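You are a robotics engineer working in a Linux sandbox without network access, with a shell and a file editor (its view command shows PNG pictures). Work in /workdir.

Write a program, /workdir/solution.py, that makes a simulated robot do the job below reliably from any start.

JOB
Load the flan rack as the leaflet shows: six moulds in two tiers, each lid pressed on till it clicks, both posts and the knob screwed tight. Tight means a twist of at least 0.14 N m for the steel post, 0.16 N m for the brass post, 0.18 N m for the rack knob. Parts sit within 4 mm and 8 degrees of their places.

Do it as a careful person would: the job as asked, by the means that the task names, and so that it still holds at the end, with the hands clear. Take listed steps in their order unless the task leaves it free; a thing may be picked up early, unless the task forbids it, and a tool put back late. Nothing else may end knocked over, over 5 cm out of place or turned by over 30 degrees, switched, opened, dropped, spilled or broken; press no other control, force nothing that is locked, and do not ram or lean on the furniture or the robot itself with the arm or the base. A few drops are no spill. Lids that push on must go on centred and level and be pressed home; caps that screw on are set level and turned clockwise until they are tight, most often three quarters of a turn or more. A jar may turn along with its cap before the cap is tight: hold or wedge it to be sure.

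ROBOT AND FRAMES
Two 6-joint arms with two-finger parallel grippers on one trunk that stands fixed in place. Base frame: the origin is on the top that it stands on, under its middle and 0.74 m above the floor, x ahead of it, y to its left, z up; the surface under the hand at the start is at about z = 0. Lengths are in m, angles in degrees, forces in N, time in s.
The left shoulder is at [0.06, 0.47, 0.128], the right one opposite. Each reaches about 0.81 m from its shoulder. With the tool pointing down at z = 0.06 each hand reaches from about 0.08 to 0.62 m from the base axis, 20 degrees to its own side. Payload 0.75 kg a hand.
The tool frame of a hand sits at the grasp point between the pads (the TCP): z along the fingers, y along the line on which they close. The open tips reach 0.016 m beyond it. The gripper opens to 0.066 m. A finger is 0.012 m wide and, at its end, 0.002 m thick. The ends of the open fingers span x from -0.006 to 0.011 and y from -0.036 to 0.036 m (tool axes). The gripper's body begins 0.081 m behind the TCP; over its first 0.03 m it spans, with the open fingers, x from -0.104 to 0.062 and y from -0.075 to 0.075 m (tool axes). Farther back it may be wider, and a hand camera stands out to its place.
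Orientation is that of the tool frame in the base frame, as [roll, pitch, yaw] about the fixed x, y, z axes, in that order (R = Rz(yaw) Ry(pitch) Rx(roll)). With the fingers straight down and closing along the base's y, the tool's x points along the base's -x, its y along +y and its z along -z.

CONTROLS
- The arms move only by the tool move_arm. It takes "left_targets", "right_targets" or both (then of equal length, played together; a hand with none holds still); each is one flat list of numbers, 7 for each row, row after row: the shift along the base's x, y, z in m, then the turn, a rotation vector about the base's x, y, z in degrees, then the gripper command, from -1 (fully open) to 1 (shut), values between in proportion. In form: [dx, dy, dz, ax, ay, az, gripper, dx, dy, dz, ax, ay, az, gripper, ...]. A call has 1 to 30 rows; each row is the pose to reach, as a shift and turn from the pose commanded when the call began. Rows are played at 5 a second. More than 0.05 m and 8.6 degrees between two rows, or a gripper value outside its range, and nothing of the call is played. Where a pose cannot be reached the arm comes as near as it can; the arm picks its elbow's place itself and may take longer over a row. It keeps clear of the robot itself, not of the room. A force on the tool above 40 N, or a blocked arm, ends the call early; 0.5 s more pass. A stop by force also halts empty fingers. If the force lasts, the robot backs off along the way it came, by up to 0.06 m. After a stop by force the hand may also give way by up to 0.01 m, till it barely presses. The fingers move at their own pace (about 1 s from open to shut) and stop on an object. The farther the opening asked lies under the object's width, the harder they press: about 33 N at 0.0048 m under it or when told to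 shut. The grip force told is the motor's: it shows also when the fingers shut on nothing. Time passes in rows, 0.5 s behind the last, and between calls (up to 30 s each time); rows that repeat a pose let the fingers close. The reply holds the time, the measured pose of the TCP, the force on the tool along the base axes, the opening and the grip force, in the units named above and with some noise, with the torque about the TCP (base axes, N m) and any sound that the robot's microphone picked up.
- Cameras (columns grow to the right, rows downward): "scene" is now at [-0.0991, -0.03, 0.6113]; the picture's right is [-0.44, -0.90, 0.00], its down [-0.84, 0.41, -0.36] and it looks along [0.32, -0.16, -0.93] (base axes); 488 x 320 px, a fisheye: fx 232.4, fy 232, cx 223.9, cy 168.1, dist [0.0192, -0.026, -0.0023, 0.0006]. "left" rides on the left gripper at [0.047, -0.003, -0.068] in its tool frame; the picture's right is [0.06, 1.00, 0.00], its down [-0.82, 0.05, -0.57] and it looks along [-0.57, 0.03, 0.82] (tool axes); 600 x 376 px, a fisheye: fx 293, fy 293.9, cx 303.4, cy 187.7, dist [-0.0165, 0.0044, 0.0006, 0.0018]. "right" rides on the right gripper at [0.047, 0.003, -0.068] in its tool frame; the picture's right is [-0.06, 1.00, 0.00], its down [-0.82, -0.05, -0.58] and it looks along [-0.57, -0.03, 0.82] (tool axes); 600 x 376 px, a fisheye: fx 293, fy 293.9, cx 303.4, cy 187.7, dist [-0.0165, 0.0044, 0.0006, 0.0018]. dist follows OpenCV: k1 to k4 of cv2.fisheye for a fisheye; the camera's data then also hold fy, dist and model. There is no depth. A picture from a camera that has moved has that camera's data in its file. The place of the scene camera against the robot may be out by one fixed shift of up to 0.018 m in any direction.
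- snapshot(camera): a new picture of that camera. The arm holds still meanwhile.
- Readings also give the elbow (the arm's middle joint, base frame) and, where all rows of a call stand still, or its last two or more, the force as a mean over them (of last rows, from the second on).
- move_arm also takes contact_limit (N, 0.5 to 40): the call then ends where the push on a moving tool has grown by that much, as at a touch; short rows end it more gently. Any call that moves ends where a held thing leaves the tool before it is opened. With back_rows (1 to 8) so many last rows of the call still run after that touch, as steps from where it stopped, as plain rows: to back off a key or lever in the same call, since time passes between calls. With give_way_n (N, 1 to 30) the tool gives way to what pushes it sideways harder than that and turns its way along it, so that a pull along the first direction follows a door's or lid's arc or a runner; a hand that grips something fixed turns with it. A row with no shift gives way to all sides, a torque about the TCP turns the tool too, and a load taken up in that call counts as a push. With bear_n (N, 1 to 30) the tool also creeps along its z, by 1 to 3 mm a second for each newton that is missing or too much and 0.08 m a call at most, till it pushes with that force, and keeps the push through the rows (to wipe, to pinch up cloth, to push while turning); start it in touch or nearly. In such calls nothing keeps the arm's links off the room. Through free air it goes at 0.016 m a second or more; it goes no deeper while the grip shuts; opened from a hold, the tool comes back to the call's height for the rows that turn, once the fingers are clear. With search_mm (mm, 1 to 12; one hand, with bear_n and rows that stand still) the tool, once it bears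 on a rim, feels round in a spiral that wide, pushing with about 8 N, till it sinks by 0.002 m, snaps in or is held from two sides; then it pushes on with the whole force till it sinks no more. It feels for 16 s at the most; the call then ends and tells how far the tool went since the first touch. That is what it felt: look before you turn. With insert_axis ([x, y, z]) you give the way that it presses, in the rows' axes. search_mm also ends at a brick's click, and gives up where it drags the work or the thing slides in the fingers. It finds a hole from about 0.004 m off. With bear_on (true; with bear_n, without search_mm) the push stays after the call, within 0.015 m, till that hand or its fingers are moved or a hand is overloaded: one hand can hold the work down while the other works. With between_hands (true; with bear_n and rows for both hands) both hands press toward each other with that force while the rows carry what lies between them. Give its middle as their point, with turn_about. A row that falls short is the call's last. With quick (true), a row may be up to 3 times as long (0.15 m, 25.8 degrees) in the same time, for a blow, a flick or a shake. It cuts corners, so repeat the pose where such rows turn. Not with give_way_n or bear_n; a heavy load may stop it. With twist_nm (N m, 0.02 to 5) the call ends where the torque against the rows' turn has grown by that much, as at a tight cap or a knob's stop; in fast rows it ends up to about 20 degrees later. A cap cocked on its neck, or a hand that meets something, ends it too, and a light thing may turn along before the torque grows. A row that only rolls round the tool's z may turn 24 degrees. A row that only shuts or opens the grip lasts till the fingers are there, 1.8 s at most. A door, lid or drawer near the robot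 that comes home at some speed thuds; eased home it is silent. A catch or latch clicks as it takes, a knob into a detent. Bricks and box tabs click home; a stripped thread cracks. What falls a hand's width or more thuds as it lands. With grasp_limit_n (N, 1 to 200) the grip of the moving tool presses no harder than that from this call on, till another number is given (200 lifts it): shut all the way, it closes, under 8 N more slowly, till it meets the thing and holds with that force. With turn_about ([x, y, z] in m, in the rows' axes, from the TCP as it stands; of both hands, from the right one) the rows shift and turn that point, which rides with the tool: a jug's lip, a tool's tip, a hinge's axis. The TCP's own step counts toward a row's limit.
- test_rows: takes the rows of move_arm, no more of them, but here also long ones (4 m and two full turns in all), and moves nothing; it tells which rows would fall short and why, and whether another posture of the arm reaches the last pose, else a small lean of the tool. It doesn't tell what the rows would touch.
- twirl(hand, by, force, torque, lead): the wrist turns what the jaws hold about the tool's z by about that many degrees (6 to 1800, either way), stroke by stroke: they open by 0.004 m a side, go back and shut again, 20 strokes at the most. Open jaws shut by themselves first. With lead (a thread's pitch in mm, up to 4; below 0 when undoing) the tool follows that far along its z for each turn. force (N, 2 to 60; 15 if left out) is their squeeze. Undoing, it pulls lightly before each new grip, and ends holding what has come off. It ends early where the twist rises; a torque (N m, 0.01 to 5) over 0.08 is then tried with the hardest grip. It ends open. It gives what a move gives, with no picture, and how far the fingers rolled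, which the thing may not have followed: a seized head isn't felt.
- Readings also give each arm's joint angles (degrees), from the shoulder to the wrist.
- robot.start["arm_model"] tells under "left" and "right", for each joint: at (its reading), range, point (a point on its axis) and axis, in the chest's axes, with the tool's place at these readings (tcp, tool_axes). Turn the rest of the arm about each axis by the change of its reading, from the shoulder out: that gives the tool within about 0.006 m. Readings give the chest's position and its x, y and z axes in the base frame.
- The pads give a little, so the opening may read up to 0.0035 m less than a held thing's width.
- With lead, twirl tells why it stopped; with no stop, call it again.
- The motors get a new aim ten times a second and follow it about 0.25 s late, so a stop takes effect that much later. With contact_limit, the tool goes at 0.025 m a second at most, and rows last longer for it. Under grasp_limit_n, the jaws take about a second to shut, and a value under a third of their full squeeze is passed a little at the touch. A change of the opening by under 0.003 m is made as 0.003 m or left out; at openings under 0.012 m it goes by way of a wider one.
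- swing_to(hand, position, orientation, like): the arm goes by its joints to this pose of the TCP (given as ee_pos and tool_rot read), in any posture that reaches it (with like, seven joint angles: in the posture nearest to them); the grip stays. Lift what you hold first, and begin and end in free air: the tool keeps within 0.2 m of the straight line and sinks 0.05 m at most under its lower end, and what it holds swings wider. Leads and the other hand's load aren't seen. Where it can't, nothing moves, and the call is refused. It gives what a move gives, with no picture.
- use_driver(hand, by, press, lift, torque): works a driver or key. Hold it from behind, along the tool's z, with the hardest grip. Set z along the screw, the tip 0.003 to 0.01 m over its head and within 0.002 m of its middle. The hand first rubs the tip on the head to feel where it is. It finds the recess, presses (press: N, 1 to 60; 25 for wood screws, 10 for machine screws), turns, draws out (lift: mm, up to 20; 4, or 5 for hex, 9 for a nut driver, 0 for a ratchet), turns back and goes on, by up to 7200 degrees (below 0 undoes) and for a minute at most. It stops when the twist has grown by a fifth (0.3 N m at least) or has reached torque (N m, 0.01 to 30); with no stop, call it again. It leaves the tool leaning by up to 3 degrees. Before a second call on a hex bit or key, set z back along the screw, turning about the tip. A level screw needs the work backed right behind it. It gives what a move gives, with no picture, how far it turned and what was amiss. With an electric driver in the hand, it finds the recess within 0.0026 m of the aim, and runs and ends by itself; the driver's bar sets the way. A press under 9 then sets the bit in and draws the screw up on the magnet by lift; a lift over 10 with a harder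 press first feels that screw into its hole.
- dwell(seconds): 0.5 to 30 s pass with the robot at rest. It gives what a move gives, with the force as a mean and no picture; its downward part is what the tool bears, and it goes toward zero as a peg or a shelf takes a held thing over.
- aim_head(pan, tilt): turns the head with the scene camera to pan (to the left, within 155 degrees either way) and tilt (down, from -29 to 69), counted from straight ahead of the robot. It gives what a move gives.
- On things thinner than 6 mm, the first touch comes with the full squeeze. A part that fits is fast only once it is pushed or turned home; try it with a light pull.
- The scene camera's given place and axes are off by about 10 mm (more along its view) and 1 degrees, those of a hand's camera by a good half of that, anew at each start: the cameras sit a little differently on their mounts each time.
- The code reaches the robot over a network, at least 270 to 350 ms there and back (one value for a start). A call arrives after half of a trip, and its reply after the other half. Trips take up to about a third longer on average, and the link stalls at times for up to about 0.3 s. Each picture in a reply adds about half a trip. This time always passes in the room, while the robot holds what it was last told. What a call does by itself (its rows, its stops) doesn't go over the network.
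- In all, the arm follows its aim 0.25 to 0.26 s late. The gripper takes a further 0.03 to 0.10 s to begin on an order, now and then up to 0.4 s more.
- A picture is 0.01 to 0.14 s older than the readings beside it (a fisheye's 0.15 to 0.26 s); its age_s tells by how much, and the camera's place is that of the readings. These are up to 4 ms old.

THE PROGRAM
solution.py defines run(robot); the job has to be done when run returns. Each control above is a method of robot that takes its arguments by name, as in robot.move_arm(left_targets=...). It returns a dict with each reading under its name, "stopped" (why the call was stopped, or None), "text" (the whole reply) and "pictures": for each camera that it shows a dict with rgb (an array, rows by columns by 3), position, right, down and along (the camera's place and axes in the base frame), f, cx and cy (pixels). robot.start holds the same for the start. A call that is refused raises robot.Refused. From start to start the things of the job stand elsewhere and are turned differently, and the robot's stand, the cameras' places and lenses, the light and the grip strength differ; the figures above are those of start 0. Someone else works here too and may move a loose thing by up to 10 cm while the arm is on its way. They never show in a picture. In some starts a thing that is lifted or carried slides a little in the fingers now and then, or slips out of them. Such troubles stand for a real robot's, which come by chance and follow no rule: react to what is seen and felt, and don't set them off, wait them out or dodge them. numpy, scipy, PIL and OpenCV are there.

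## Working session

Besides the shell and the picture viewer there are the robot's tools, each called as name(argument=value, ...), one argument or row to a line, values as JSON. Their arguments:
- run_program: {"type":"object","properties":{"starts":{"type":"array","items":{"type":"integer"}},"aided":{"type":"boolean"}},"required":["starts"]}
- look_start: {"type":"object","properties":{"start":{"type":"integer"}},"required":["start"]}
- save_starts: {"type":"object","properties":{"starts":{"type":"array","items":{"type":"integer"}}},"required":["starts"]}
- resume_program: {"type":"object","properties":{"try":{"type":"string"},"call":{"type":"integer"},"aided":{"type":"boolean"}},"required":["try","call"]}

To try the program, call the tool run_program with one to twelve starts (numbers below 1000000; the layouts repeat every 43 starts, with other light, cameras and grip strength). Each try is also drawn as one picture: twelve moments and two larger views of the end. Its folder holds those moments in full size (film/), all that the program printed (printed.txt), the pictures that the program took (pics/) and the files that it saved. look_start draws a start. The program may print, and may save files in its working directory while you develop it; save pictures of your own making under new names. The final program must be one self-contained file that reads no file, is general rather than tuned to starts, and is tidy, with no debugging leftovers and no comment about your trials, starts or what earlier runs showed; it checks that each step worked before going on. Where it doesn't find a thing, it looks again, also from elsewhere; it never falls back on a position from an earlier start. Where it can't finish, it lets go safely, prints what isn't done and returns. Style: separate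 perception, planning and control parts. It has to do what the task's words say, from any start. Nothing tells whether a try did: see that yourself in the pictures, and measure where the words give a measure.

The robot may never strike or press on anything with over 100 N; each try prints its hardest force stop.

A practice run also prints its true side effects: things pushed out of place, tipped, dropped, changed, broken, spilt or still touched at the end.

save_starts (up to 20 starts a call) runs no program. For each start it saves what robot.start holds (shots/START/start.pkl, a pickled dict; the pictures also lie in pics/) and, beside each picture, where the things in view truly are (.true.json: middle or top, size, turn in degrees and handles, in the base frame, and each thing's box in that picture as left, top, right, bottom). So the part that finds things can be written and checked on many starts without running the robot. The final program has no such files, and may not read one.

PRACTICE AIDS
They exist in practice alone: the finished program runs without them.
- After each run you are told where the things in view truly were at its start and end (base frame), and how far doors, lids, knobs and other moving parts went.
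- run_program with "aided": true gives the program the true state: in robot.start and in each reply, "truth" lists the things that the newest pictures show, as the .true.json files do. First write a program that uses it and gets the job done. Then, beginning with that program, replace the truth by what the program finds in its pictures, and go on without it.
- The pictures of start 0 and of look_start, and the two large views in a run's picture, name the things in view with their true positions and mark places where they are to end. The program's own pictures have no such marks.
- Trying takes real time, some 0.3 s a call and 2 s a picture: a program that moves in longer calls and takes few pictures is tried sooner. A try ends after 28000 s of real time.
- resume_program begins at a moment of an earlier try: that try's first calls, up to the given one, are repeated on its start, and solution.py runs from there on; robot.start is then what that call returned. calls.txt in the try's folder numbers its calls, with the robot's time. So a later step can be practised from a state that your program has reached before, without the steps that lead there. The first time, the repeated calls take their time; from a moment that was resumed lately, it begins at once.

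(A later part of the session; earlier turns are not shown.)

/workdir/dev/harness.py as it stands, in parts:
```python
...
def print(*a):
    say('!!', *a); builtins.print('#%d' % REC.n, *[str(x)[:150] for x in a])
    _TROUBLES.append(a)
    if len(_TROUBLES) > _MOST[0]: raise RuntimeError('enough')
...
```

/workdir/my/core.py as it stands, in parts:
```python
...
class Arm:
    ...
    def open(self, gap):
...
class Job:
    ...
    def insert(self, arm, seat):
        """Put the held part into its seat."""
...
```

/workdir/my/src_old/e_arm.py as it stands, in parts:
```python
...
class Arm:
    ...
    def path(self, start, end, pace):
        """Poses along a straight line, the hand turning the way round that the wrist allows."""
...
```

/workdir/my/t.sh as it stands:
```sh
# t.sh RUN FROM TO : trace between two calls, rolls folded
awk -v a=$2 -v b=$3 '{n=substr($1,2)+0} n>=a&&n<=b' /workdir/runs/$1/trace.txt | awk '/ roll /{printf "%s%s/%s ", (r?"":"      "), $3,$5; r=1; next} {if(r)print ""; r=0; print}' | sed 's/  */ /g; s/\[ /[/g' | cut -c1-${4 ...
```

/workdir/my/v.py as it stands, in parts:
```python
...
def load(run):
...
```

```bash
cd /workdir; for s in 11 12; do echo == $s; grep "dropped\|!!\|refound\|release\|laid down\|search_fallen\|choose\|wound\|took" runs/020_start$s/trace.txt | sed 's/  */ /g; s/\[ /[/g' | cut -c1-190; done
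```

```text
== 11
#65 choose left mould at [116. 266. 0.] lean 0 yaw -70 cost 0 spot [152. 52.] seat [351.9 -95.1 14.2]
#75 took left mould at [114.8 263.9 1.3] lean 0 yaw -80 cost 0 true [114. 263.] z 25.0 tilt 1 yaw 115.0
#80 dropped mould [] true [123. 265.] z -10.0 tilt 83 yaw 154.0
#80 !! Trouble: test drop.
#122 choose left mould at [390. 124. 6.] lean 0 yaw -50 cost 0 spot [150. 54.] seat [349.8 -94.1 16.2]
#134 took left mould at [388.3 124.4 6.8] lean 0 yaw -40 cost 0 true [383. 121.] z 25.0 tilt 0 yaw 162.0
#138 release: foot [150.9 52.8 -0.2] tilt 0.3 q [78.9 20.5 99.6 -0.7 57.3 -1.7] true [145. 55.] z 0.0 tilt 0 yaw 122.0
#141 laid down [('flan mould', 83)]
#141 choose right mould at [150. 54. 0.] lean 0 yaw 80 cost 0 spot None seat [349.8 -94.1 16.2]
#159 took right mould at [154.3 60.3 -4.2] lean 0 yaw 80 cost 0 true [144. 54.] z 18.0 tilt 0 yaw 122.0
#165 release: foot [351.7 -96.7 13.5] tilt 0.8 q [54.1 29.6 82.1 -6.1 71.5 8.5] true [342. -101.] z 14.0 tilt 1 yaw 91.0 r 55.2 ang -0.7 dyaw -88.0 base [295. -72.] 179.0
#170 choose left steel post at [318. 170. 6.] lean 0 yaw -50 cost 0 spot [150. 52.] seat [304.1 -66.8 14.1]
#180 took left steel post at [316.2 171.3 7.9] lean 0 yaw -50 cost 0 true [312. 168.] z 28.0 tilt 1 yaw -90.0
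#185 dropped steel post [] true [338. 144.] z 4.0 tilt 90 yaw -109.0
#185 !! Trouble: test drop.
#226 choose left steel post at [336. 148. 6.] lean 0 yaw -80 cost 1 spot [150. 52.] seat [302. -65.5 13.9]
#229 search_fallen steel post shot 229 sup 0.46 57 d [-33.8 17.2 6.8] [30.6 86.4 1. ]
#229 refound [345.7 150.4 3.3] axis [94.6 -32.2 -2.9] q [50.3 13.6 86.8 -0. 79.7 -30.7] true [338. 144.] z 4.0 tilt 90 yaw -109.0
#229 choose left steel post at [302.2 165.2 12.8] lean 58 yaw -19 cost 284 spot [58. 172.] seat [302. -65.5 13.9]
#231 search_fallen steel post shot 231 sup 0.49 56 d [-45.6 14.8 10.4] [29.3 84. 1.2]
#231 refound [344.2 150.7 0.2] axis [94.7 -32.1 2. ] q [42.1 47.2 54.4 12.9 109.8 23.6] true [338. 144.] z 4.0 tilt 90 yaw -109.0
#233 refound [344.5 150.5 0.7] axis [94.8 -31.6 4.7] q [42.9 42.3 64.4 11.6 101.7 22.8] true [338. 144.] z 4.0 tilt 90 yaw -109.0
#240 took left steel post at [300.9 165. 10.2] lean 58 yaw -18 cost 267 true [338. 148.] z 73.0 tilt 91 yaw -109.0
#245 release: foot [57.6 167.6 2. ] tilt 1.2 q [120.7 -7. 156.4 -97.6 46.9 143.2] true [56. 168.] z 0.0 tilt 4 yaw -152.0
#248 laid down [('flan mould', 83)]
#248 choose left steel post at [58. 172. 0.] lean 0 yaw -100 cost 0 spot [150. 52.] seat [302. -65.5 13.9]
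#261 took left steel post at [57.9 169.9 -0.5] lean 0 yaw -80 cost 0 true [53. 169.] z 25.0 tilt 1 yaw -152.0
#265 release: foot [149. 49.6 0.9] tilt 0.5 q [78.6 19.7 95.3 0.6 64.7 -2.7] true [143. 50.] z 0.0 tilt 1 yaw -152.0
#268 laid down [('flan mould', 83)]
#268 choose right steel post at [150. 52. 0.] lean 0 yaw 80 cost 2 spot None seat [302. -65.5 13.9]
#280 took right steel post at [150.4 54.5 -1.3] lean 0 yaw 80 cost 2 true [140. 48.] z 18.0 tilt 1 yaw -152.0
#307 wound [] idle 0.09
#323 wound [] idle 0.10
#342 wound [] idle 0.10
#367 wound [] idle 0.10
#382 wound [np.float64(0.21764895745165944), np.float64(0.2429168268093209), np.float64(0.22954273041628634)] idle 0.09
#382 release: foot [304.7 -67.1 12.9] tilt 0.3 q [60.7 26.2 82.8 -5.7 73.5 -131.6] true [295. -72.] z 14.0 tilt 0 yaw 155.0 r 0.0 ang 31.0 dyaw -24.0 base [295. -72.] 179.0
#385 choose left shelf at [416. 286. 6.] lean 12 yaw 11 cost 43 spot None seat [304.1 -67.5 81. ]
#404 took left shelf at [409.1 286.1 6.4] lean 12 yaw 11 cost 43 true [406. 282.] z 26.0 tilt 0 yaw -90.0
#482 release: foot [301.9 -69.5 83. ] tilt 0.1 q [65.7 43.9 46.5 2.9 78.1 -13.2] true [295. -72.] z 82.0 tilt 0 yaw 168.0 r 0.0 ang 31.0 dyaw -11.0 base [295. -72.] 179.0
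#497 release: foot [302. -69.9 84.6] tilt 0.6 q [65.8 43.2 48. 2.9 76.7 -13.5] true [295. -73.] z 82.0 tilt 0 yaw -179.0 r 1.0 ang -59.0 dyaw 2.0 base [295. -72.] 179.0
#502 choose right brass post at [320. -300. 6.] lean 0 yaw 30 cost 0 spot None seat [302.1 -69.3 96.5]
#515 took right brass post at [321.2 -302.6 6. ] lean 0 yaw 30 cost 0 
#520 dropped brass post [] 
#520 !! Trouble: test drop.
#562 choose right brass post at [342. -326. 6.] lean 0 yaw 30 cost 0 spot None seat [302. -67.1 95.2]
#566 search_fallen brass post shot 566 sup 0.44 48 d [59.4 -47.6 9.3] [-63.5 -70.4 1.3]
#566 !! Trouble: the brass post is not where it was seen.
== 12
#65 choose right mould at [294. 48. 6.] lean 0 yaw 70 cost 8 spot None seat [309. -127.7 13.3]
#79 took right mould at [292.4 48.3 4.7] lean 0 yaw 70 cost 7 true [298. 52.] z 30.0 tilt 0 yaw -90.0
#86 release: foot [308.6 -128.5 14.2] tilt 0.3 q [51.7 19.4 96.5 4.7 64.4 2.8] true [312. -126.] z 14.0 tilt 1 yaw -107.0 r 55.6 ang -0.3 dyaw -189.0 base [257. -118.] 82.0
#91 choose left steel post at [308. 116. 6.] lean 0 yaw -50 cost 0 spot [150. -8.] seat [253.6 -120. 13.4]
#107 took left steel post at [307.7 116.7 6. ] lean 0 yaw -60 cost 0 true [312. 118.] z 27.0 tilt 1 yaw -90.0
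#112 dropped steel post [] true [231. 99.] z 2.0 tilt 90 yaw -51.0
#112 !! Trouble: test drop.
#153 choose left steel post at [234. 102. 6.] lean 0 yaw -60 cost 0 spot [150. -10.] seat [253.9 -120.2 12.8]
#156 search_fallen steel post shot 156 sup 0.67 80 d [28.2 24.5 10.1] [59.3 -71. -0.8]
#156 refound [226.7 97.4 6.6] axis [-77.2 -63.4 -4.3] q [64.5 10.6 91.6 -0.9 76.6 4.6] true [231. 99.] z 2.0 tilt 90 yaw -51.0
#156 choose right steel post at [262.2 126.5 16.1] lean 50 yaw 39 cost 50 spot [118. -188.] seat [253.9 -120.2 12.8]
#159 search_fallen steel post shot 159 sup 0.75 95 d [33.7 27.5 8.7] [56.8 -67.7 -0.1]
#159 refound [225.4 95.6 7.8] axis [-77.3 -63.4 -1.5] q [71.8 45.3 48.6 3.8 78.2 4.6] true [231. 99.] z 2.0 tilt 90 yaw -51.0
#162 refound [224.5 95.3 5.1] axis [-76.9 -63.9 1.1] q [81.8 32.4 84.8 -41.2 40.1 76.5] true [231. 99.] z 2.0 tilt 90 yaw -51.0
#170 took right steel post at [259.8 124.7 14.6] lean 50 yaw 40 cost 39 true [230. 99.] z 65.0 tilt 89 yaw -50.0
#176 release: foot [118.2 -191. -0.5] tilt 0.8 q [69.3 29.9 94.5 13.5 106. 11.8] true [121. -187.] z 0.0 tilt 1 yaw 34.0
#179 laid down []
#179 choose right steel post at [118. -188. 0.] lean 0 yaw 80 cost 0 spot None seat [253.9 -120.2 12.8]
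#192 took right steel post at [118.2 -191. 0.4] lean 0 yaw 80 cost 0 true [120. -188.] z 24.0 tilt 1 yaw 34.0
#222 wound [] idle 0.10
#237 wound [] idle 0.10
#251 wound [] idle 0.10
#283 wound [np.float64(0.2226528648609472)] idle 0.10
#296 wound [np.float64(0.1837915303246641), np.float64(0.278228069738988), np.float64(0.24957830666862507)] idle 0.10
#296 release: foot [251.9 -121.8 15.6] tilt 0.1 q [59.1 13.1 102. 4.1 64.9 -143.8] true [256. -119.] z 14.0 tilt 0 yaw 4.0 r 0.0 ang 7.0 dyaw -79.0 base [256. -119.] 83.0
#299 choose left shelf at [408. 232. 6.] lean 20 yaw -10 cost 66 spot None seat [253.1 -121.4 81.4]
#315 took left shelf at [401.8 230.9 6.4] lean 20 yaw -20 cost 66 true [404. 232.] z 24.0 tilt 0 yaw -88.0
#355 release: foot [252.3 -121.4 82.2] tilt 0.2 q [70.3 45.2 45.5 5.3 69.3 -17.8] true [257. -120.] z 82.0 tilt 0 yaw -156.0 r 1.4 ang -38.0 dyaw 1.0 base [256. -119.] 83.0
#360 choose right brass post at [310. -358. 6.] lean 0 yaw 20 cost 0 spot None seat [252. -120.6 95.1]
#375 took right brass post at [311.7 -359.1 2.4] lean 0 yaw 20 cost 0 
#380 dropped brass post [] 
#380 !! Trouble: test drop.
#422 choose right brass post at [340. -380. 6.] lean 0 yaw 20 cost 0 spot None seat [253. -122.1 95.8]
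#436 took right brass post at [341.1 -382. 0.8] lean 0 yaw 20 cost 0 
#475 wound [] idle 0.10
#500 wound [] idle 0.10
#528 wound [] idle 0.10
#556 wound [np.float64(0.1534255420436375)] idle 0.10
#571 wound [np.float64(0.24749547189120805), np.float64(0.21041746752093873), np.float64(0.248354422932246)] idle 0.10
#571 release: foot [253.6 -121.3 99. ] tilt 1.0 q [59.5 8.8 94. 3.6 77.6 -148.6] 
#574 choose right cover at [408. -476. 6.] lean 0 yaw 0 cost 5 spot None seat [252.8 -121.9 152.9]
#591 took right cover at [406. -471.1 4.8] lean 0 yaw 1 cost 5 true [405. -472.] z 29.0 tilt 0 yaw -90.0
#596 dropped cover [] true [409. -421.] z 2.0 tilt 11 yaw -91.0
#596 !! Trouble: test drop.
#638 choose right cover at [418. -418. 6.] lean 0 yaw -3 cost 5 spot None seat [253.3 -121.9 152.5]
#642 search_fallen cover shot 642 sup 0.72 142 d [-9.2 -1.2 15. ] [11. -2.6 -2.1]
#642 refound [408.4 -420.5 3.3] axis [-4.9 -19. 98.1] q [7.2 -1.2 106.7 3.8 74.4 14. ] true [409. -421.] z 2.0 tilt 11 yaw -91.0
#644 refound [408.4 -420.4 4.1] axis [-4.8 -19.3 98. ] q [-0.4 5.4 117.8 17.6 54.7 -2.2] true [409. -421.] z 2.0 tilt 11 yaw -91.0
#655 took right cover at [408.7 -419. 22. ] lean 0 yaw 0 cost 5 true [409. -422.] z 24.0 tilt 11 yaw -91.0
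#665 release: foot [253.1 -121.1 152.1] tilt 0.3 q [59.3 8.5 89.5 3.8 81.9 -0.2] true [257. -119.] z 152.0 tilt 0 yaw -28.0 r 1.0 ang 7.0 dyaw 9.0 base [256. -119.] 83.0
#670 !! Trouble: no knob is in view.
#712 choose right knob at [414. -348. 6.] lean 0 yaw -20 cost 2 spot None seat [254. -120.8 165.3]
#725 took right knob at [416.7 -347.5 5.7] lean 0 yaw -20 cost 2 
#730 dropped knob [] 
#730 !! Trouble: test drop.
#773 choose right knob at [314. -328. 6.] lean 0 yaw 110 cost 7 spot None seat [253.9 -121.4 165.4]
#777 search_fallen knob shot 777 sup 0.53 50 d [9.7 10.1 9.7] [61.4 -34.6 2.2]
#777 refound [317.7 -329.1 -0. ] axis [-44.5 -83.1 33.4] q [27. -5.5 125.5 4.1 60.3 -79. ] 
#777 choose right knob at [323.7 -317.9 15.7] lean 38 yaw -118 cost 163 spot [46. -206.] seat [253.7 -120.7 165.7]
#780 search_fallen knob shot 780 sup 0.48 46 d [4.9 12.1 15.5] [66.2 -25.6 -3.4]
#780 refound [317.6 -329.4 1.4] axis [-42. -84. 34.3] q [5.1 -20.8 145.9 45.4 42.1 98.8] 
#782 refound [317.3 -329. 0.6] axis [-40.8 -85.5 32. ] q [7.4 -14.2 145.4 47.9 38.3 94.6] 
#793 took right knob at [322.8 -317.5 16.4] lean 38 yaw -116 cost 127 
#799 release: foot [46.8 -204.9 -0.5] tilt 0.5 q [115.9 -10.3 156.9 -71.3 33.7 125.3] 
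#802 laid down []
#802 choose right knob at [46. -206. 0.] lean 0 yaw 90 cost 0 spot None seat [253.7 -120.7 165.7]
#818 took right knob at [46.4 -199.7 -5. ] lean 0 yaw 90 cost 0 
#846 wound [] idle 0.10
#866 wound [] idle 0.10
#886 wound [] idle 0.10
#901 wound [] idle 0.10
#916 wound [] idle 0.10
#945 wound [] idle 0.10
#960 wound [np.float64(0.20537961395708287), np.float64(0.22393149165196075), np.float64(0.23327537791066427)] idle 0.10
#960 release: foot [255.9 -124.5 169.6] tilt 0.9 q [59.4 7.4 86.7 3.5 85.8 -73.3] 
#965 !! The rack is loaded.
```

```bash
cd /workdir && sh my/t.sh 020_start11 385 502 170 | grep -v "settle" | head -70; sh my/t.sh 020_start12 315 360 170 | grep -v settle; python my/v.py 020_start 11:566,11:387,11:406,12:317 2 1.2
```

```text
#385 === t 779 cpu 79 put on a shelf 4
#385 choose left shelf at [416. 286. 6.] lean 12 yaw 11 cost 43 spot None seat [304.1 -67.5 81. ]
#389 sight_rack rack shot 389 sup 0.76 222 d [-2. -2.1 1.5] [-0.2 -0. 1. ]
#389 preview seat shift [0. 0. 0.]
#391 sight shelf shot 391 sup 0.80 323 d [0.7 3.9 0.2] [0. 0. 0.1]
#393 sight shelf shot 393 sup 0.76 182 d [0.4 0.2 0.1] [0.1 -0. -0.1]
#403 shut gap 21.10 N 33.80
#404 took left shelf at [409.1 286.1 6.4] lean 12 yaw 11 cost 43 true [406. 282.] z 26.0 tilt 0 yaw -90.0
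#406 sight_held shelf shot 406 sup 0.64 128 d [-0.2 0.3 -0.3] [0.1 -0.2 0.1]
#411 dip -11.02 [-0.9 1.5] z 0.52 n 1 bias -1.25
#412 dip 4.48 [-0. 0.6] z 8.88 n 1 bias -1.25
#415 dip -16.53 [0.4 -0.9] z -1.28 n 2 bias -0.85
#416 dip 6.28 [-0.4 0.8] z 3.12 n 1 bias -0.85
#423 dip -10.62 [-0.3 -0.6] z -1.08 n 1 bias -0.85
#425 dip 6.08 [-0.1 -1.7] z 12.24 n 2 bias -1.25
#432 dip -20.14 [0.9 0.9] z -2.88 n 2 bias -0.77
#433 dip 7.88 [0.7 0.6] z 5.03 n 1 bias -0.77
#435 dip -11.13 [-1.2 1.3] z 0.52 n 1 bias -0.77
#436 dip 4.48 [-0.8 0.5] z 7.13 n 1 bias -0.77
#439 dip -14.64 [-0. 0.1] z -1.47 n 1 bias -0.77
#441 dip 6.47 [0.7 -0.2] z 12.55 n 2 bias -1.14
#447 dip -16.63 [0.1 0.2] z 0.22 n 2 bias -0.74
#448 dip 4.78 [-0.5 0.8] z 6.12 n 1 bias -0.74
#455 dip -15.04 [-0.4 1.4] z -2.38 n 1 bias -0.74
#457 dip 7.38 [0.3 0.2] z 10.14 n 2 bias -0.98
#459 sight_held shelf shot 459 sup 0.72 144 d [0. 0. 0.1] [-0.1 0. -0.3]
#463 dip -18.01 [0.9 -0.7] z -0.15 n 1 bias -0.61
#465 dip 5.15 [0.4 -0.1] z 7.41 n 2 bias -1.01
#466 dip -14.41 [0.4 -0. ] z -1.81 n 1 bias -1.01
#467 dip 6.81 [0.6 -0.2] z 7.61 n 1 bias -1.01
#472 dip -15.00 [0.7 -0.5] z 0.29 n 2 bias -0.61
#473 dip 4.71 [1. -0.6] z 2.90 n 1 bias -0.61
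#480 dip -10.21 [1.3 0.2] z -3.70 n 1 bias -0.61
#482 press 3 moved [-0.6 0.1 0.1] lean 12 lid-mould [-45. -139.] z -8 tilt 0/0
#482 lowered [-0.1 -0.2 0.5] [] 
#482 release: foot [301.9 -69.5 83. ] tilt 0.1 q [65.7 43.9 46.5 2.9 78.1 -13.2] true [295. -72.] z 82.0 tilt 0 yaw 168.0 r 0.0 ang 31.0 dyaw -11.0 base [295. -72.] 179.0
#487 sight shelf shot 487 sup 0.85 319 d [0.3 -0.4 0.3] [0. 0.1 -12.5]
#493 shut gap 21.10 N 32.50
#497 press 3 moved [0.1 -0.3 -0.1] lean 13 lid-mould [-45. -139.] z -8 tilt 0/0
#497 lowered [-0. -0.4 2. ] [] 
#497 release: foot [302. -69.9 84.6] tilt 0.6 q [65.8 43.2 48. 2.9 76.7 -13.5] true [295. -73.] z 82.0 tilt 0 yaw -179.0 r 1.0 ang -59.0 dyaw 2.0 base [295. -72.] 179.0
#502 sight shelf shot 502 sup 0.86 329 d [0.4 -1.1 0.4] [-0. 0.1 -0. ]
#502 placed true [295. -73.] z 82.0 tilt 0 yaw -179.0 r 1.0 ang -59.0 dyaw 2.0 base [295. -72.] 179.0
#502 === t 978 cpu 85 put on a brass post 3
#502 choose right brass post at [320. -300. 6.] lean 0 yaw 30 cost 0 spot None seat [302.1 -69.3 96.5]
#315 took left shelf at [401.8 230.9 6.4] lean 20 yaw -20 cost 66 true [404. 232.] z 24.0 tilt 0 yaw -88.0
#317 sight_held shelf shot 317 sup 0.65 163 d [-0.1 -0.3 -0.1] [-0.4 0.1 2.1]
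#326 dip -16.74 [0. -0.3] z -2.81 n 2 bias -0.58
#327 dip 7.81 [-0.6 -1.2] z 4.78 n 1 bias -0.58
#334 dip -9.16 [-0.2 0.6] z -0.54 n 1 bias -0.58
#336 dip 5.54 [-0.5 -0.1] z 9.36 n 2 bias -0.98
#340 dip -12.32 [0.4 0.5] z 4.37 n 1 bias -0.98
#341 dip 0.63 [1. 0.3] z 9.31 n 1 bias -0.98
#346 dip -19.39 [-0.4 0.7] z 1.04 n 1 bias -0.98
#348 dip 3.96 [-0.2 -0.4] z 7.71 n 2 bias -1.27
#353 dip -12.78 [0.4 -0.1] z -1.51 n 3 bias -0.47
#355 press 3 moved [0. -0.1 -0.1] lean 20 lid-mould [-14. -163.] z -8 tilt 0/0
#355 lowered [0.3 -0.8 1.1] [] 
#355 release: foot [252.3 -121.4 82.2] tilt 0.2 q [70.3 45.2 45.5 5.3 69.3 -17.8] true [257. -120.] z 82.0 tilt 0 yaw -156.0 r 1.4 ang -38.0 dyaw 1.0 base [256. -119.] 83
#360 sight shelf shot 360 sup 0.82 327 d [0.4 -1. 0.9] [0.1 -0. 0.2]
#360 placed true [257. -120.] z 82.0 tilt 0 yaw -156.0 r 1.4 ang -38.0 dyaw 1.0 base [256. -119.] 83.0
#360 === t 731 cpu 66 put on a brass post 3
#360 choose right brass post at [310. -358. 6.] lean 0 yaw 20 cost 0 spot None seat [252. -120.6 95.1]Traceback (most recent call last):
  File "/workdir/my/v.py", line 37, in <module>
    ims.append(draw(data_of(C,n)['rgb'],[l['pixels'] for l in F],item+' '+' '.join('%.2f'%l['fit'][1] for l in F),zoom,box))
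                    ~~~~~~~^^^^^
  File "/workdir/my/v.py", line 16, in data_of
    p=list(C[n]['r']['pictures'].values())[0]
      ~~~~~~~~~~~~~~~~~~~~~~~~~~~~~~~~~~~~^^^
IndexError: list index out of range
```

View /workdir/my/a.png

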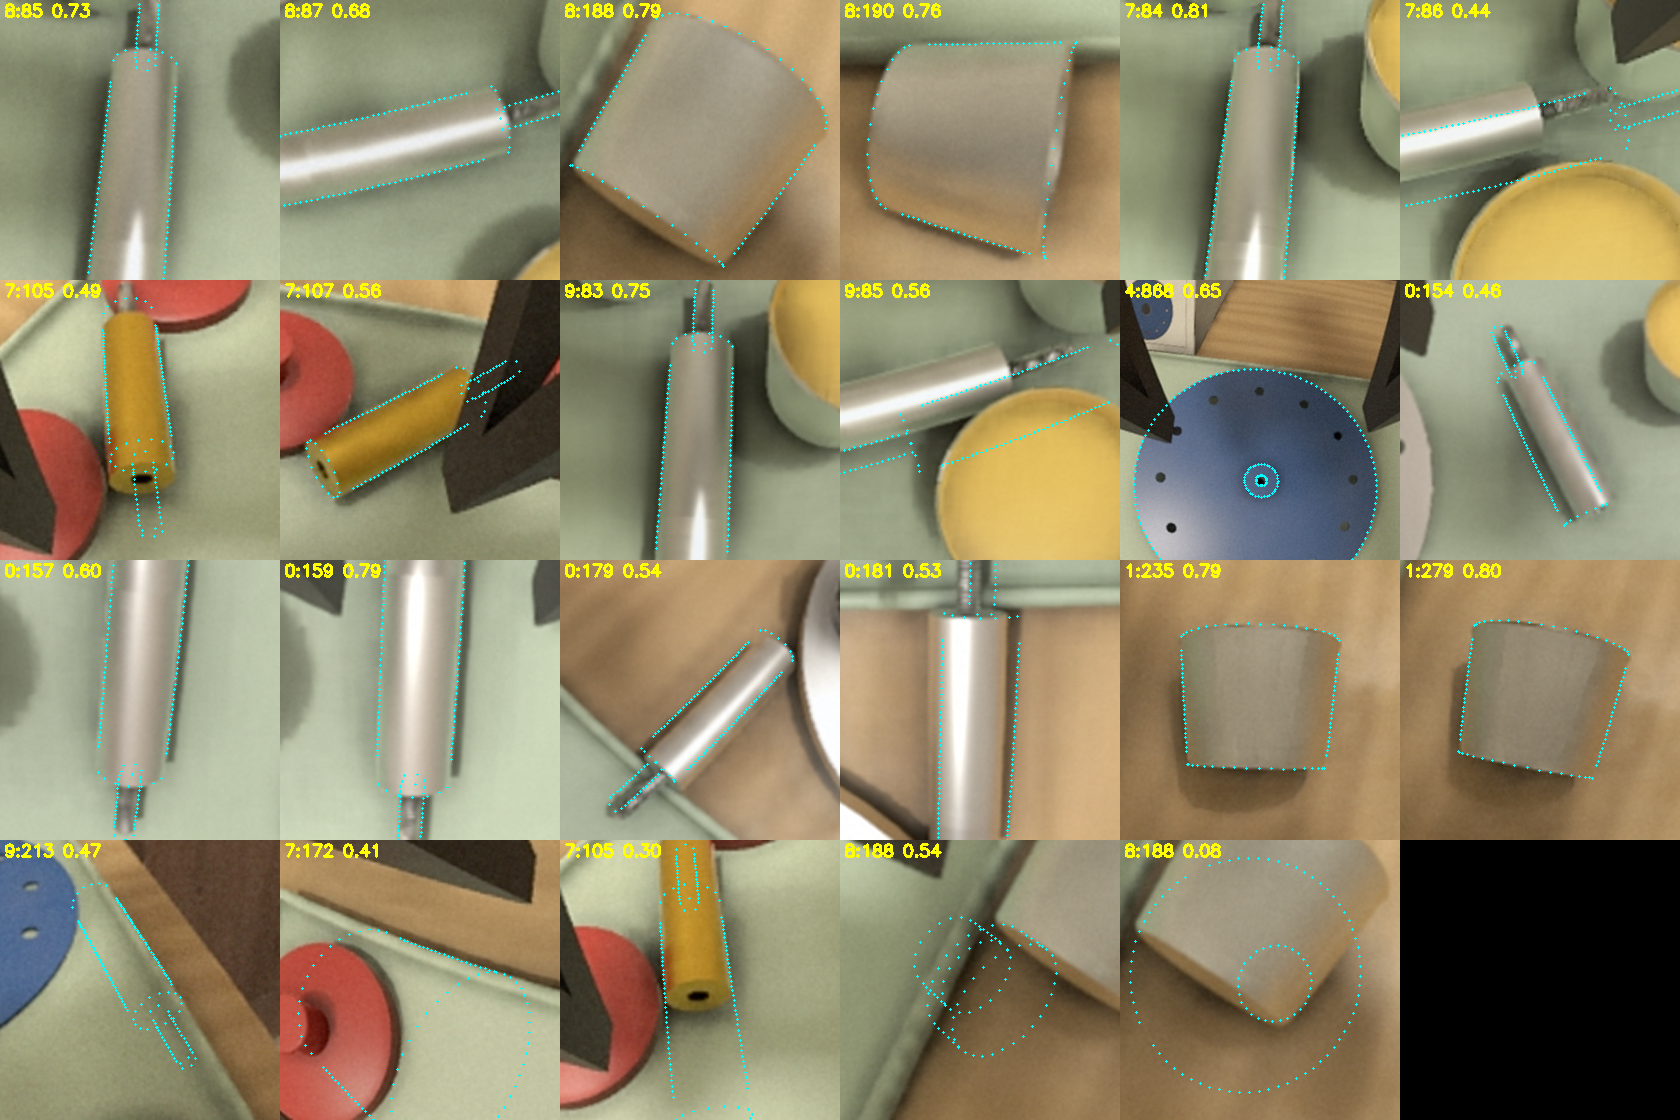

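```bash
cd /workdir && cat > my/shelf.py <<'E'
import sys; sys.path.insert(0,'/workdir/my')
from v import load
import numpy as np,re
np.set_printoptions(precision=0,suppress=True,linewidth=200,sign=' ')
run,a,b=sys.argv[1],int(sys.argv[2]),int(sys.argv[3]); name=sys.argv[4] if len(sys.argv)>4 else 'rack shelf'
L,C=load(run); tr={}
for l in open('/workdir/runs/%s/trace.txt'%run):
    m=re.match(r'#(\d+)\s+(dip|settle|sight\w*|press|release)(.*)',l)
    if m: tr[int(m[1])]=m[2]+re.sub(' +',' ',m[3])[:34]
for n in range(a,b):
    if n not in tr and '-a' not in sys.argv: continue
    T={t['name']:t for t in C[n]['r'].get('truth',[])}; s,p=T.get(name),T.get('flan rack base') or T.get('steel post')
    side='left' if 'left_targets' in C[n]['kw'] else 'right'
    if s and p: print(n,(np.array(s['centre'])-p['centre'])[:2]*1e3,'z %.0f'%(s['foot_top_z'][0]*1e3),'tilt',s['tilt'],'yaw',s['yaw'],'base',np.array(p['centre'][:2])*1e3,'F',np.array(C[n]['r'][side+'_contact_force']),tr.get(n,''))
E
python my/shelf.py 020_start11 406 490;python my/shelf.py 020_start12 317 356; python my/v.py 020_start 11:566,11:389,11:406,12:317 2 1.2
```

```text
Traceback (most recent call last):
  File "/workdir/my/shelf.py", line 14, in <module>
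    if s and p: print(n,(np.array(s['centre'])-p['centre'])[:2]*1e3,'z %.0f'%(s['foot_top_z'][0]*1e3),'tilt',s['tilt'],'yaw',s['yaw'],'base',np.array(p['centre'][:2])*1e3,'F',np.array(C[n]['r'][side+'_contact_force']),tr.get(n,''))
                                                                                                                                                                                        ~~~~~~~~~^^^^^^^^^^^^^^^^^^^^^^^
KeyError: 'right_contact_force'
Traceback (most recent call last):
  File "/workdir/my/shelf.py", line 14, in <module>
    if s and p: print(n,(np.array(s['centre'])-p['centre'])[:2]*1e3,'z %.0f'%(s['foot_top_z'][0]*1e3),'tilt',s['tilt'],'yaw',s['yaw'],'base',np.array(p['centre'][:2])*1e3,'F',np.array(C[n]['r'][side+'_contact_force']),tr.get(n,''))
                                                                                                                                                                                        ~~~~~~~~~^^^^^^^^^^^^^^^^^^^^^^^
KeyError: 'right_contact_force'
```

View /workdir/my/a.png

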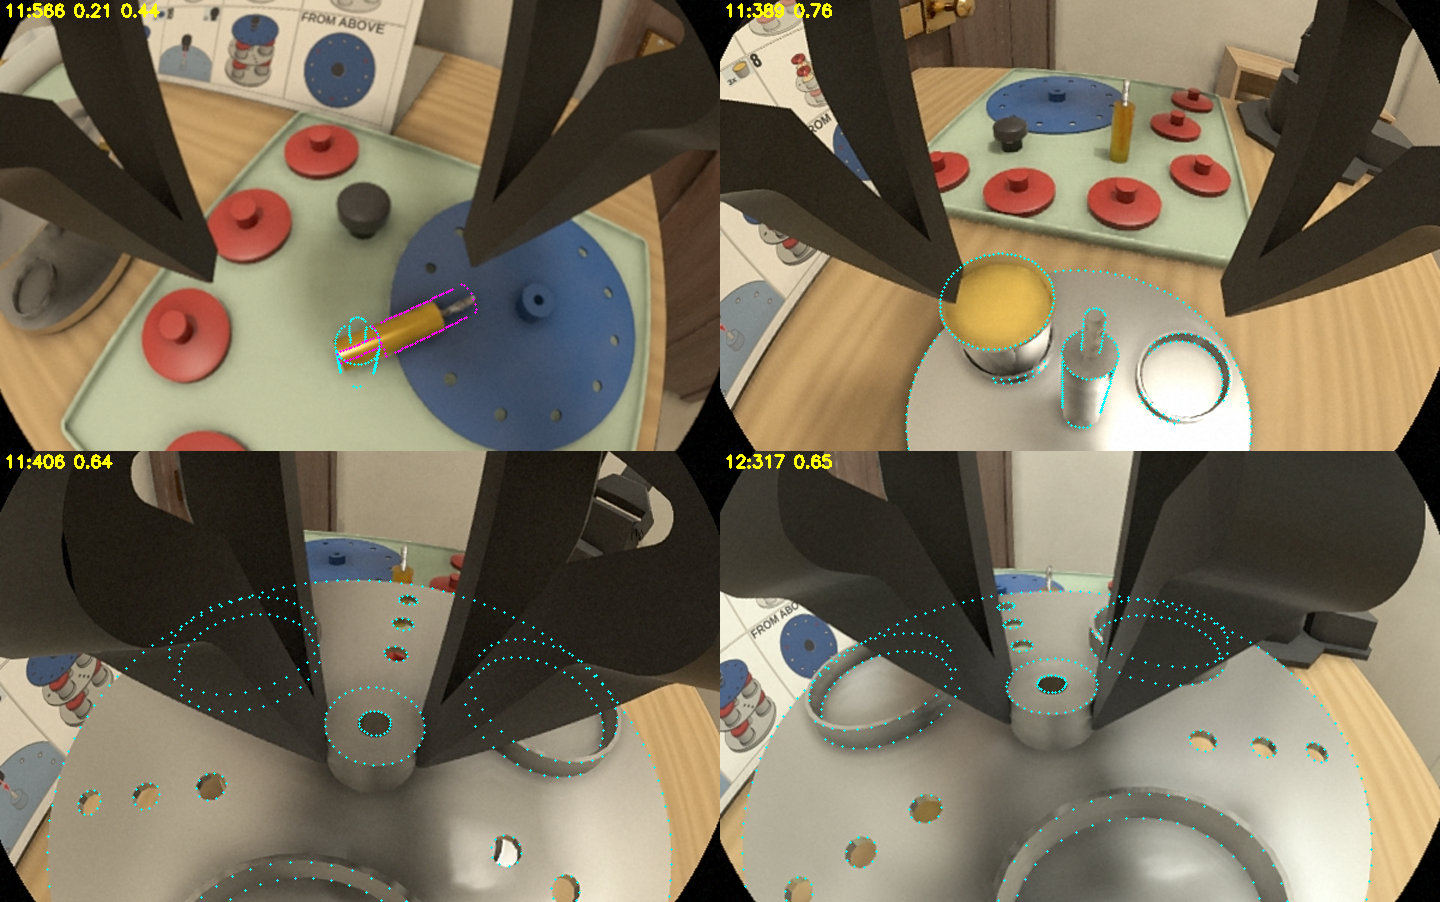

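```bash
cd /workdir && sed -i "s/np.array(C\[n\]\['r'\]\[side+'_contact_force'\])/np.array(C[n]['r'].get(side+'_contact_force',[]))/" my/shelf.py; python my/shelf.py 020_start11 406 490 | sed 's/  */ /g';python my/shelf.py 020_start12 317 356 | sed 's/  */ /g'
```

```text
406 [-1. 0.] z 120 tilt 0 yaw -179.0 base [295. -72.] F [] sight_held shelf shot 406 sup 0.64 128 d [-0
410 [ 0. 0.] z 109 tilt 0 yaw -179.0 base [295. -72.] F [ 4. -10. -3.] settle n 3 [ 0.3 0.4] z 4.02 tilt [-0.4 
411 [-1. 1.] z 105 tilt 0 yaw -179.0 base [295. -72.] F [-6. 14. -4.] dip -11.02 [-0.9 1.5] z 0.52 n 1 bias
412 [ 0. 0.] z 114 tilt 1 yaw -179.0 base [295. -72.] F [ 4. -9. -4.] dip 4.48 [-0. 0.6] z 8.88 n 1 bias -1
413 [-1. 0.] z 113 tilt 1 yaw -179.0 base [295. -72.] F [-1. 3. -6.] settle n 1 [-0.3 -0. ] z 9.53 tilt [-0.9
415 [ 0. -1.] z 104 tilt 0 yaw -179.0 base [295. -72.] F [ 2. -4. 0.] dip -16.53 [ 0.4 -0.9] z -1.28 n 2 bi
416 [-1. 1.] z 108 tilt 0 yaw -179.0 base [295. -72.] F [ 4. -8. -6.] dip 6.28 [-0.4 0.8] z 3.12 n 1 bias -
422 [ 1. 0.] z 108 tilt 0 yaw -179.0 base [295. -72.] F [ 2. -3. -4.] settle n 6 [-0.5 0.5] z 3.62 tilt [-0.3 
423 [ 0. -1.] z 104 tilt 0 yaw -179.0 base [295. -72.] F [-4. 8. -3.] dip -10.62 [-0.3 -0.6] z -1.08 n 1 bi
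425 [ 1. -2.] z 114 tilt 2 yaw -179.0 base [295. -72.] F [ 9. -20. 1.] dip 6.08 [-0.1 -1.7] z 12.24 n 2 bias
430 [-2. -1.] z 117 tilt 1 yaw -179.0 base [295. -72.] F [ 6. -12. 1.] settle n 5 [-0. -0.2] z 13.14 tilt [-1.3
432 [-1. 1.] z 102 tilt 1 yaw -179.0 base [295. -72.] F [-7. 15. -6.] dip -20.14 [ 0.9 0.9] z -2.88 n 2 bia
433 [-1. 0.] z 109 tilt 1 yaw -179.0 base [295. -72.] F [ 8. -15. -3.] dip 7.88 [ 0.7 0.6] z 5.03 n 1 bias -
434 [-1. 1.] z 109 tilt 0 yaw -179.0 base [295. -72.] F [ 7. -17. -0.] settle n 1 [-0.1 -0.1] z 4.13 tilt [-0.3
435 [-2. 2.] z 105 tilt 1 yaw -179.0 base [295. -72.] F [-4. 10. -1.] dip -11.13 [-1.2 1.3] z 0.52 n 1 bias
436 [-2. 1.] z 112 tilt 1 yaw -179.0 base [295. -72.] F [ 8. -17. -1.] dip 4.48 [-0.8 0.5] z 7.13 n 1 bias -
438 [ 1. -1.] z 111 tilt 1 yaw -179.0 base [295. -72.] F [-0. -0. -3.] settle n 2 [ 0.2 0.4] z 7.64 tilt [-1.1 
439 [ 0. -1.] z 103 tilt 1 yaw -179.0 base [295. -72.] F [-2. 4. -1.] dip -14.64 [-0. 0.1] z -1.47 n 1 bias
441 [ 1. -2.] z 114 tilt 2 yaw -179.0 base [295. -72.] F [ 10. -20. 1.] dip 6.47 [ 0.7 -0.2] z 12.55 n 2 bias
445 [ 0. 1.] z 113 tilt 1 yaw -179.0 base [295. -72.] F [ 4. -10. -2.] settle n 4 [ 0.2 0.2] z 9.63 tilt [-0.9 
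447 [ 0. 1.] z 105 tilt 0 yaw -179.0 base [295. -72.] F [-7. 14. -4.] dip -16.63 [ 0.1 0.2] z 0.22 n 2 bias
448 [ 0. 2.] z 111 tilt 1 yaw -179.0 base [295. -72.] F [ 5. -10. -4.] dip 4.78 [-0.5 0.8] z 6.12 n 1 bias -
454 [-2. -1.] z 112 tilt 1 yaw -179.0 base [295. -72.] F [ 2. -1. -3.] settle n 6 [-0.7 0.7] z 8.04 tilt [-1.1 
455 [-1. 0.] z 103 tilt 0 yaw -179.0 base [295. -72.] F [-7. 17. -6.] dip -15.04 [-0.4 1.4] z -2.38 n 1 bia
457 [-1. -1.] z 114 tilt 1 yaw -179.0 base [295. -72.] F [ 6. -15. -2.] dip 7.38 [ 0.3 0.2] z 10.14 n 2 bias 
459 [-1. 1.] z 125 tilt 0 yaw -179.0 base [295. -72.] F [] sight_held shelf shot 459 sup 0.72 144 d [ 0
462 [ 0. -1.] z 114 tilt 1 yaw -179.0 base [295. -72.] F [-3. 9. -8.] settle n 2 [-0.1 -0.2] z 11.01 tilt [-0.
463 [ 0. -1.] z 104 tilt 1 yaw -180.0 base [295. -72.] F [ 3. -6. 5.] dip -18.01 [ 0.9 -0.7] z -0.15 n 1 bi
465 [ 0. 0.] z 112 tilt 1 yaw -180.0 base [295. -72.] F [ 2. -5. -6.] settle n 0 [ 0.3 -0. ] z 7.41 tilt [-0.6
466 [ 0. 0.] z 102 tilt 1 yaw -180.0 base [295. -72.] F [-6. 14. -6.] dip -14.41 [ 0.4 -0. ] z -1.81 n 1 bi
467 [ 0. -1.] z 112 tilt 1 yaw -180.0 base [295. -72.] F [ 7. -16. -3.] dip 6.81 [ 0.6 -0.2] z 7.61 n 1 bias 
470 [ 2. 0.] z 111 tilt 1 yaw -180.0 base [295. -72.] F [-0. 3. -6.] settle n 3 [ 0.3 0.6] z 8.00 tilt [-0.4 
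472 [ 2. 0.] z 104 tilt 1 yaw 179.0 base [295. -72.] F [-7. 14. -4.] dip -15.00 [ 0.7 -0.5] z 0.29 n 2 bia
473 [ 2. -1.] z 106 tilt 1 yaw 179.0 base [295. -72.] F [ 8. -18. -1.] dip 4.71 [ 1. -0.6] z 2.90 n 1 bias -
479 [-2. -2.] z 108 tilt 1 yaw 179.0 base [295. -72.] F [ 7. -15. 0.] settle n 6 [ 1. -1.8] z 3.21 tilt [-0.7 
480 [-1. 0.] z 99 tilt 1 yaw 179.0 base [295. -72.] F [-5. 12. -4.] dip -10.21 [ 1.3 0.2] z -3.70 n 1 bia
482 [ 0. 0.] z 82 tilt 0 yaw 168.0 base [295. -72.] F [-2. 5. -6.] release: foot [301.9 -69.5 83. ] tilt 0.1
487 [ 0. -1.] z 82 tilt 0 yaw 168.0 base [295. -72.] F [] sight shelf shot 487 sup 0.85 319 d [ 0
317 [ 4. 1.] z 116 tilt 1 yaw -153.0 base [ 256. -119.] F [] sight_held shelf shot 317 sup 0.65 163 d [-0
324 [ 1. 0.] z 113 tilt 1 yaw -156.0 base [ 256. -119.] F [ 4. -10. -3.] settle n 6 [ 0.7 0. ] z 9.74 tilt [-0.8 
326 [ 0. -1.] z 102 tilt 0 yaw -156.0 base [ 256. -119.] F [-4. 10. -3.] dip -16.74 [ 0. -0.3] z -2.81 n 2 bia
327 [ 0. -1.] z 109 tilt 1 yaw -156.0 base [ 256. -119.] F [ 8. -23. -0.] dip 7.81 [-0.6 -1.2] z 4.78 n 1 bias 
333 [ 1. 1.] z 107 tilt 0 yaw -156.0 base [ 256. -119.] F [-2. 10. -8.] settle n 6 [ 0.2 1. ] z 2.16 tilt [-0.1 
334 [ 1. 0.] z 104 tilt 0 yaw -156.0 base [ 256. -119.] F [-1. 5. -3.] dip -9.16 [-0.2 0.6] z -0.54 n 1 bias
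336 [ 0. -1.] z 113 tilt 1 yaw -156.0 base [ 256. -119.] F [ 4. -12. -4.] dip 5.54 [-0.5 -0.1] z 9.36 n 2 bias 
339 [ 2. -1.] z 108 tilt 1 yaw -156.0 base [ 256. -119.] F [ 6. -17. -2.] settle n 3 [ 0.6 -0.2] z 5.32 tilt [-0.8
340 [ 2. 0.] z 108 tilt 1 yaw -156.0 base [ 256. -119.] F [-8. 18. -6.] dip -12.32 [ 0.4 0.5] z 4.37 n 1 bias
341 [ 3. 0.] z 112 tilt 1 yaw -156.0 base [ 256. -119.] F [ 6. -16. -4.] dip 0.63 [ 1. 0.3] z 9.31 n 1 bias -0
345 [-1. 0.] z 116 tilt 1 yaw -156.0 base [ 256. -119.] F [ 2. -5. -2.] settle n 4 [-0.5 0.2] z 12.39 tilt [-0.9
346 [-1. 0.] z 105 tilt 1 yaw -156.0 base [ 256. -119.] F [-3. 8. -1.] dip -19.39 [-0.4 0.7] z 1.04 n 1 bias
348 [-1. -1.] z 112 tilt 1 yaw -156.0 base [ 256. -119.] F [ 5. -12. -3.] dip 3.96 [-0.2 -0.4] z 7.71 n 2 bias 
350 [ 0. 0.] z 111 tilt 0 yaw -156.0 base [ 256. -119.] F [ 3. -8. -3.] settle n 2 [ 0. -0.4] z 5.78 tilt [-0.2 
353 [ 0. 1.] z 103 tilt 0 yaw -156.0 base [ 256. -119.] F [-3. 8. -3.] dip -12.78 [ 0.4 -0.1] z -1.51 n 3 bi
355 [ 1. -1.] z 82 tilt 0 yaw -156.0 base [ 256. -119.] F [ 6. -18. 1.] release: foot [ 252.3 -121.4 82.2] tilt 0
```

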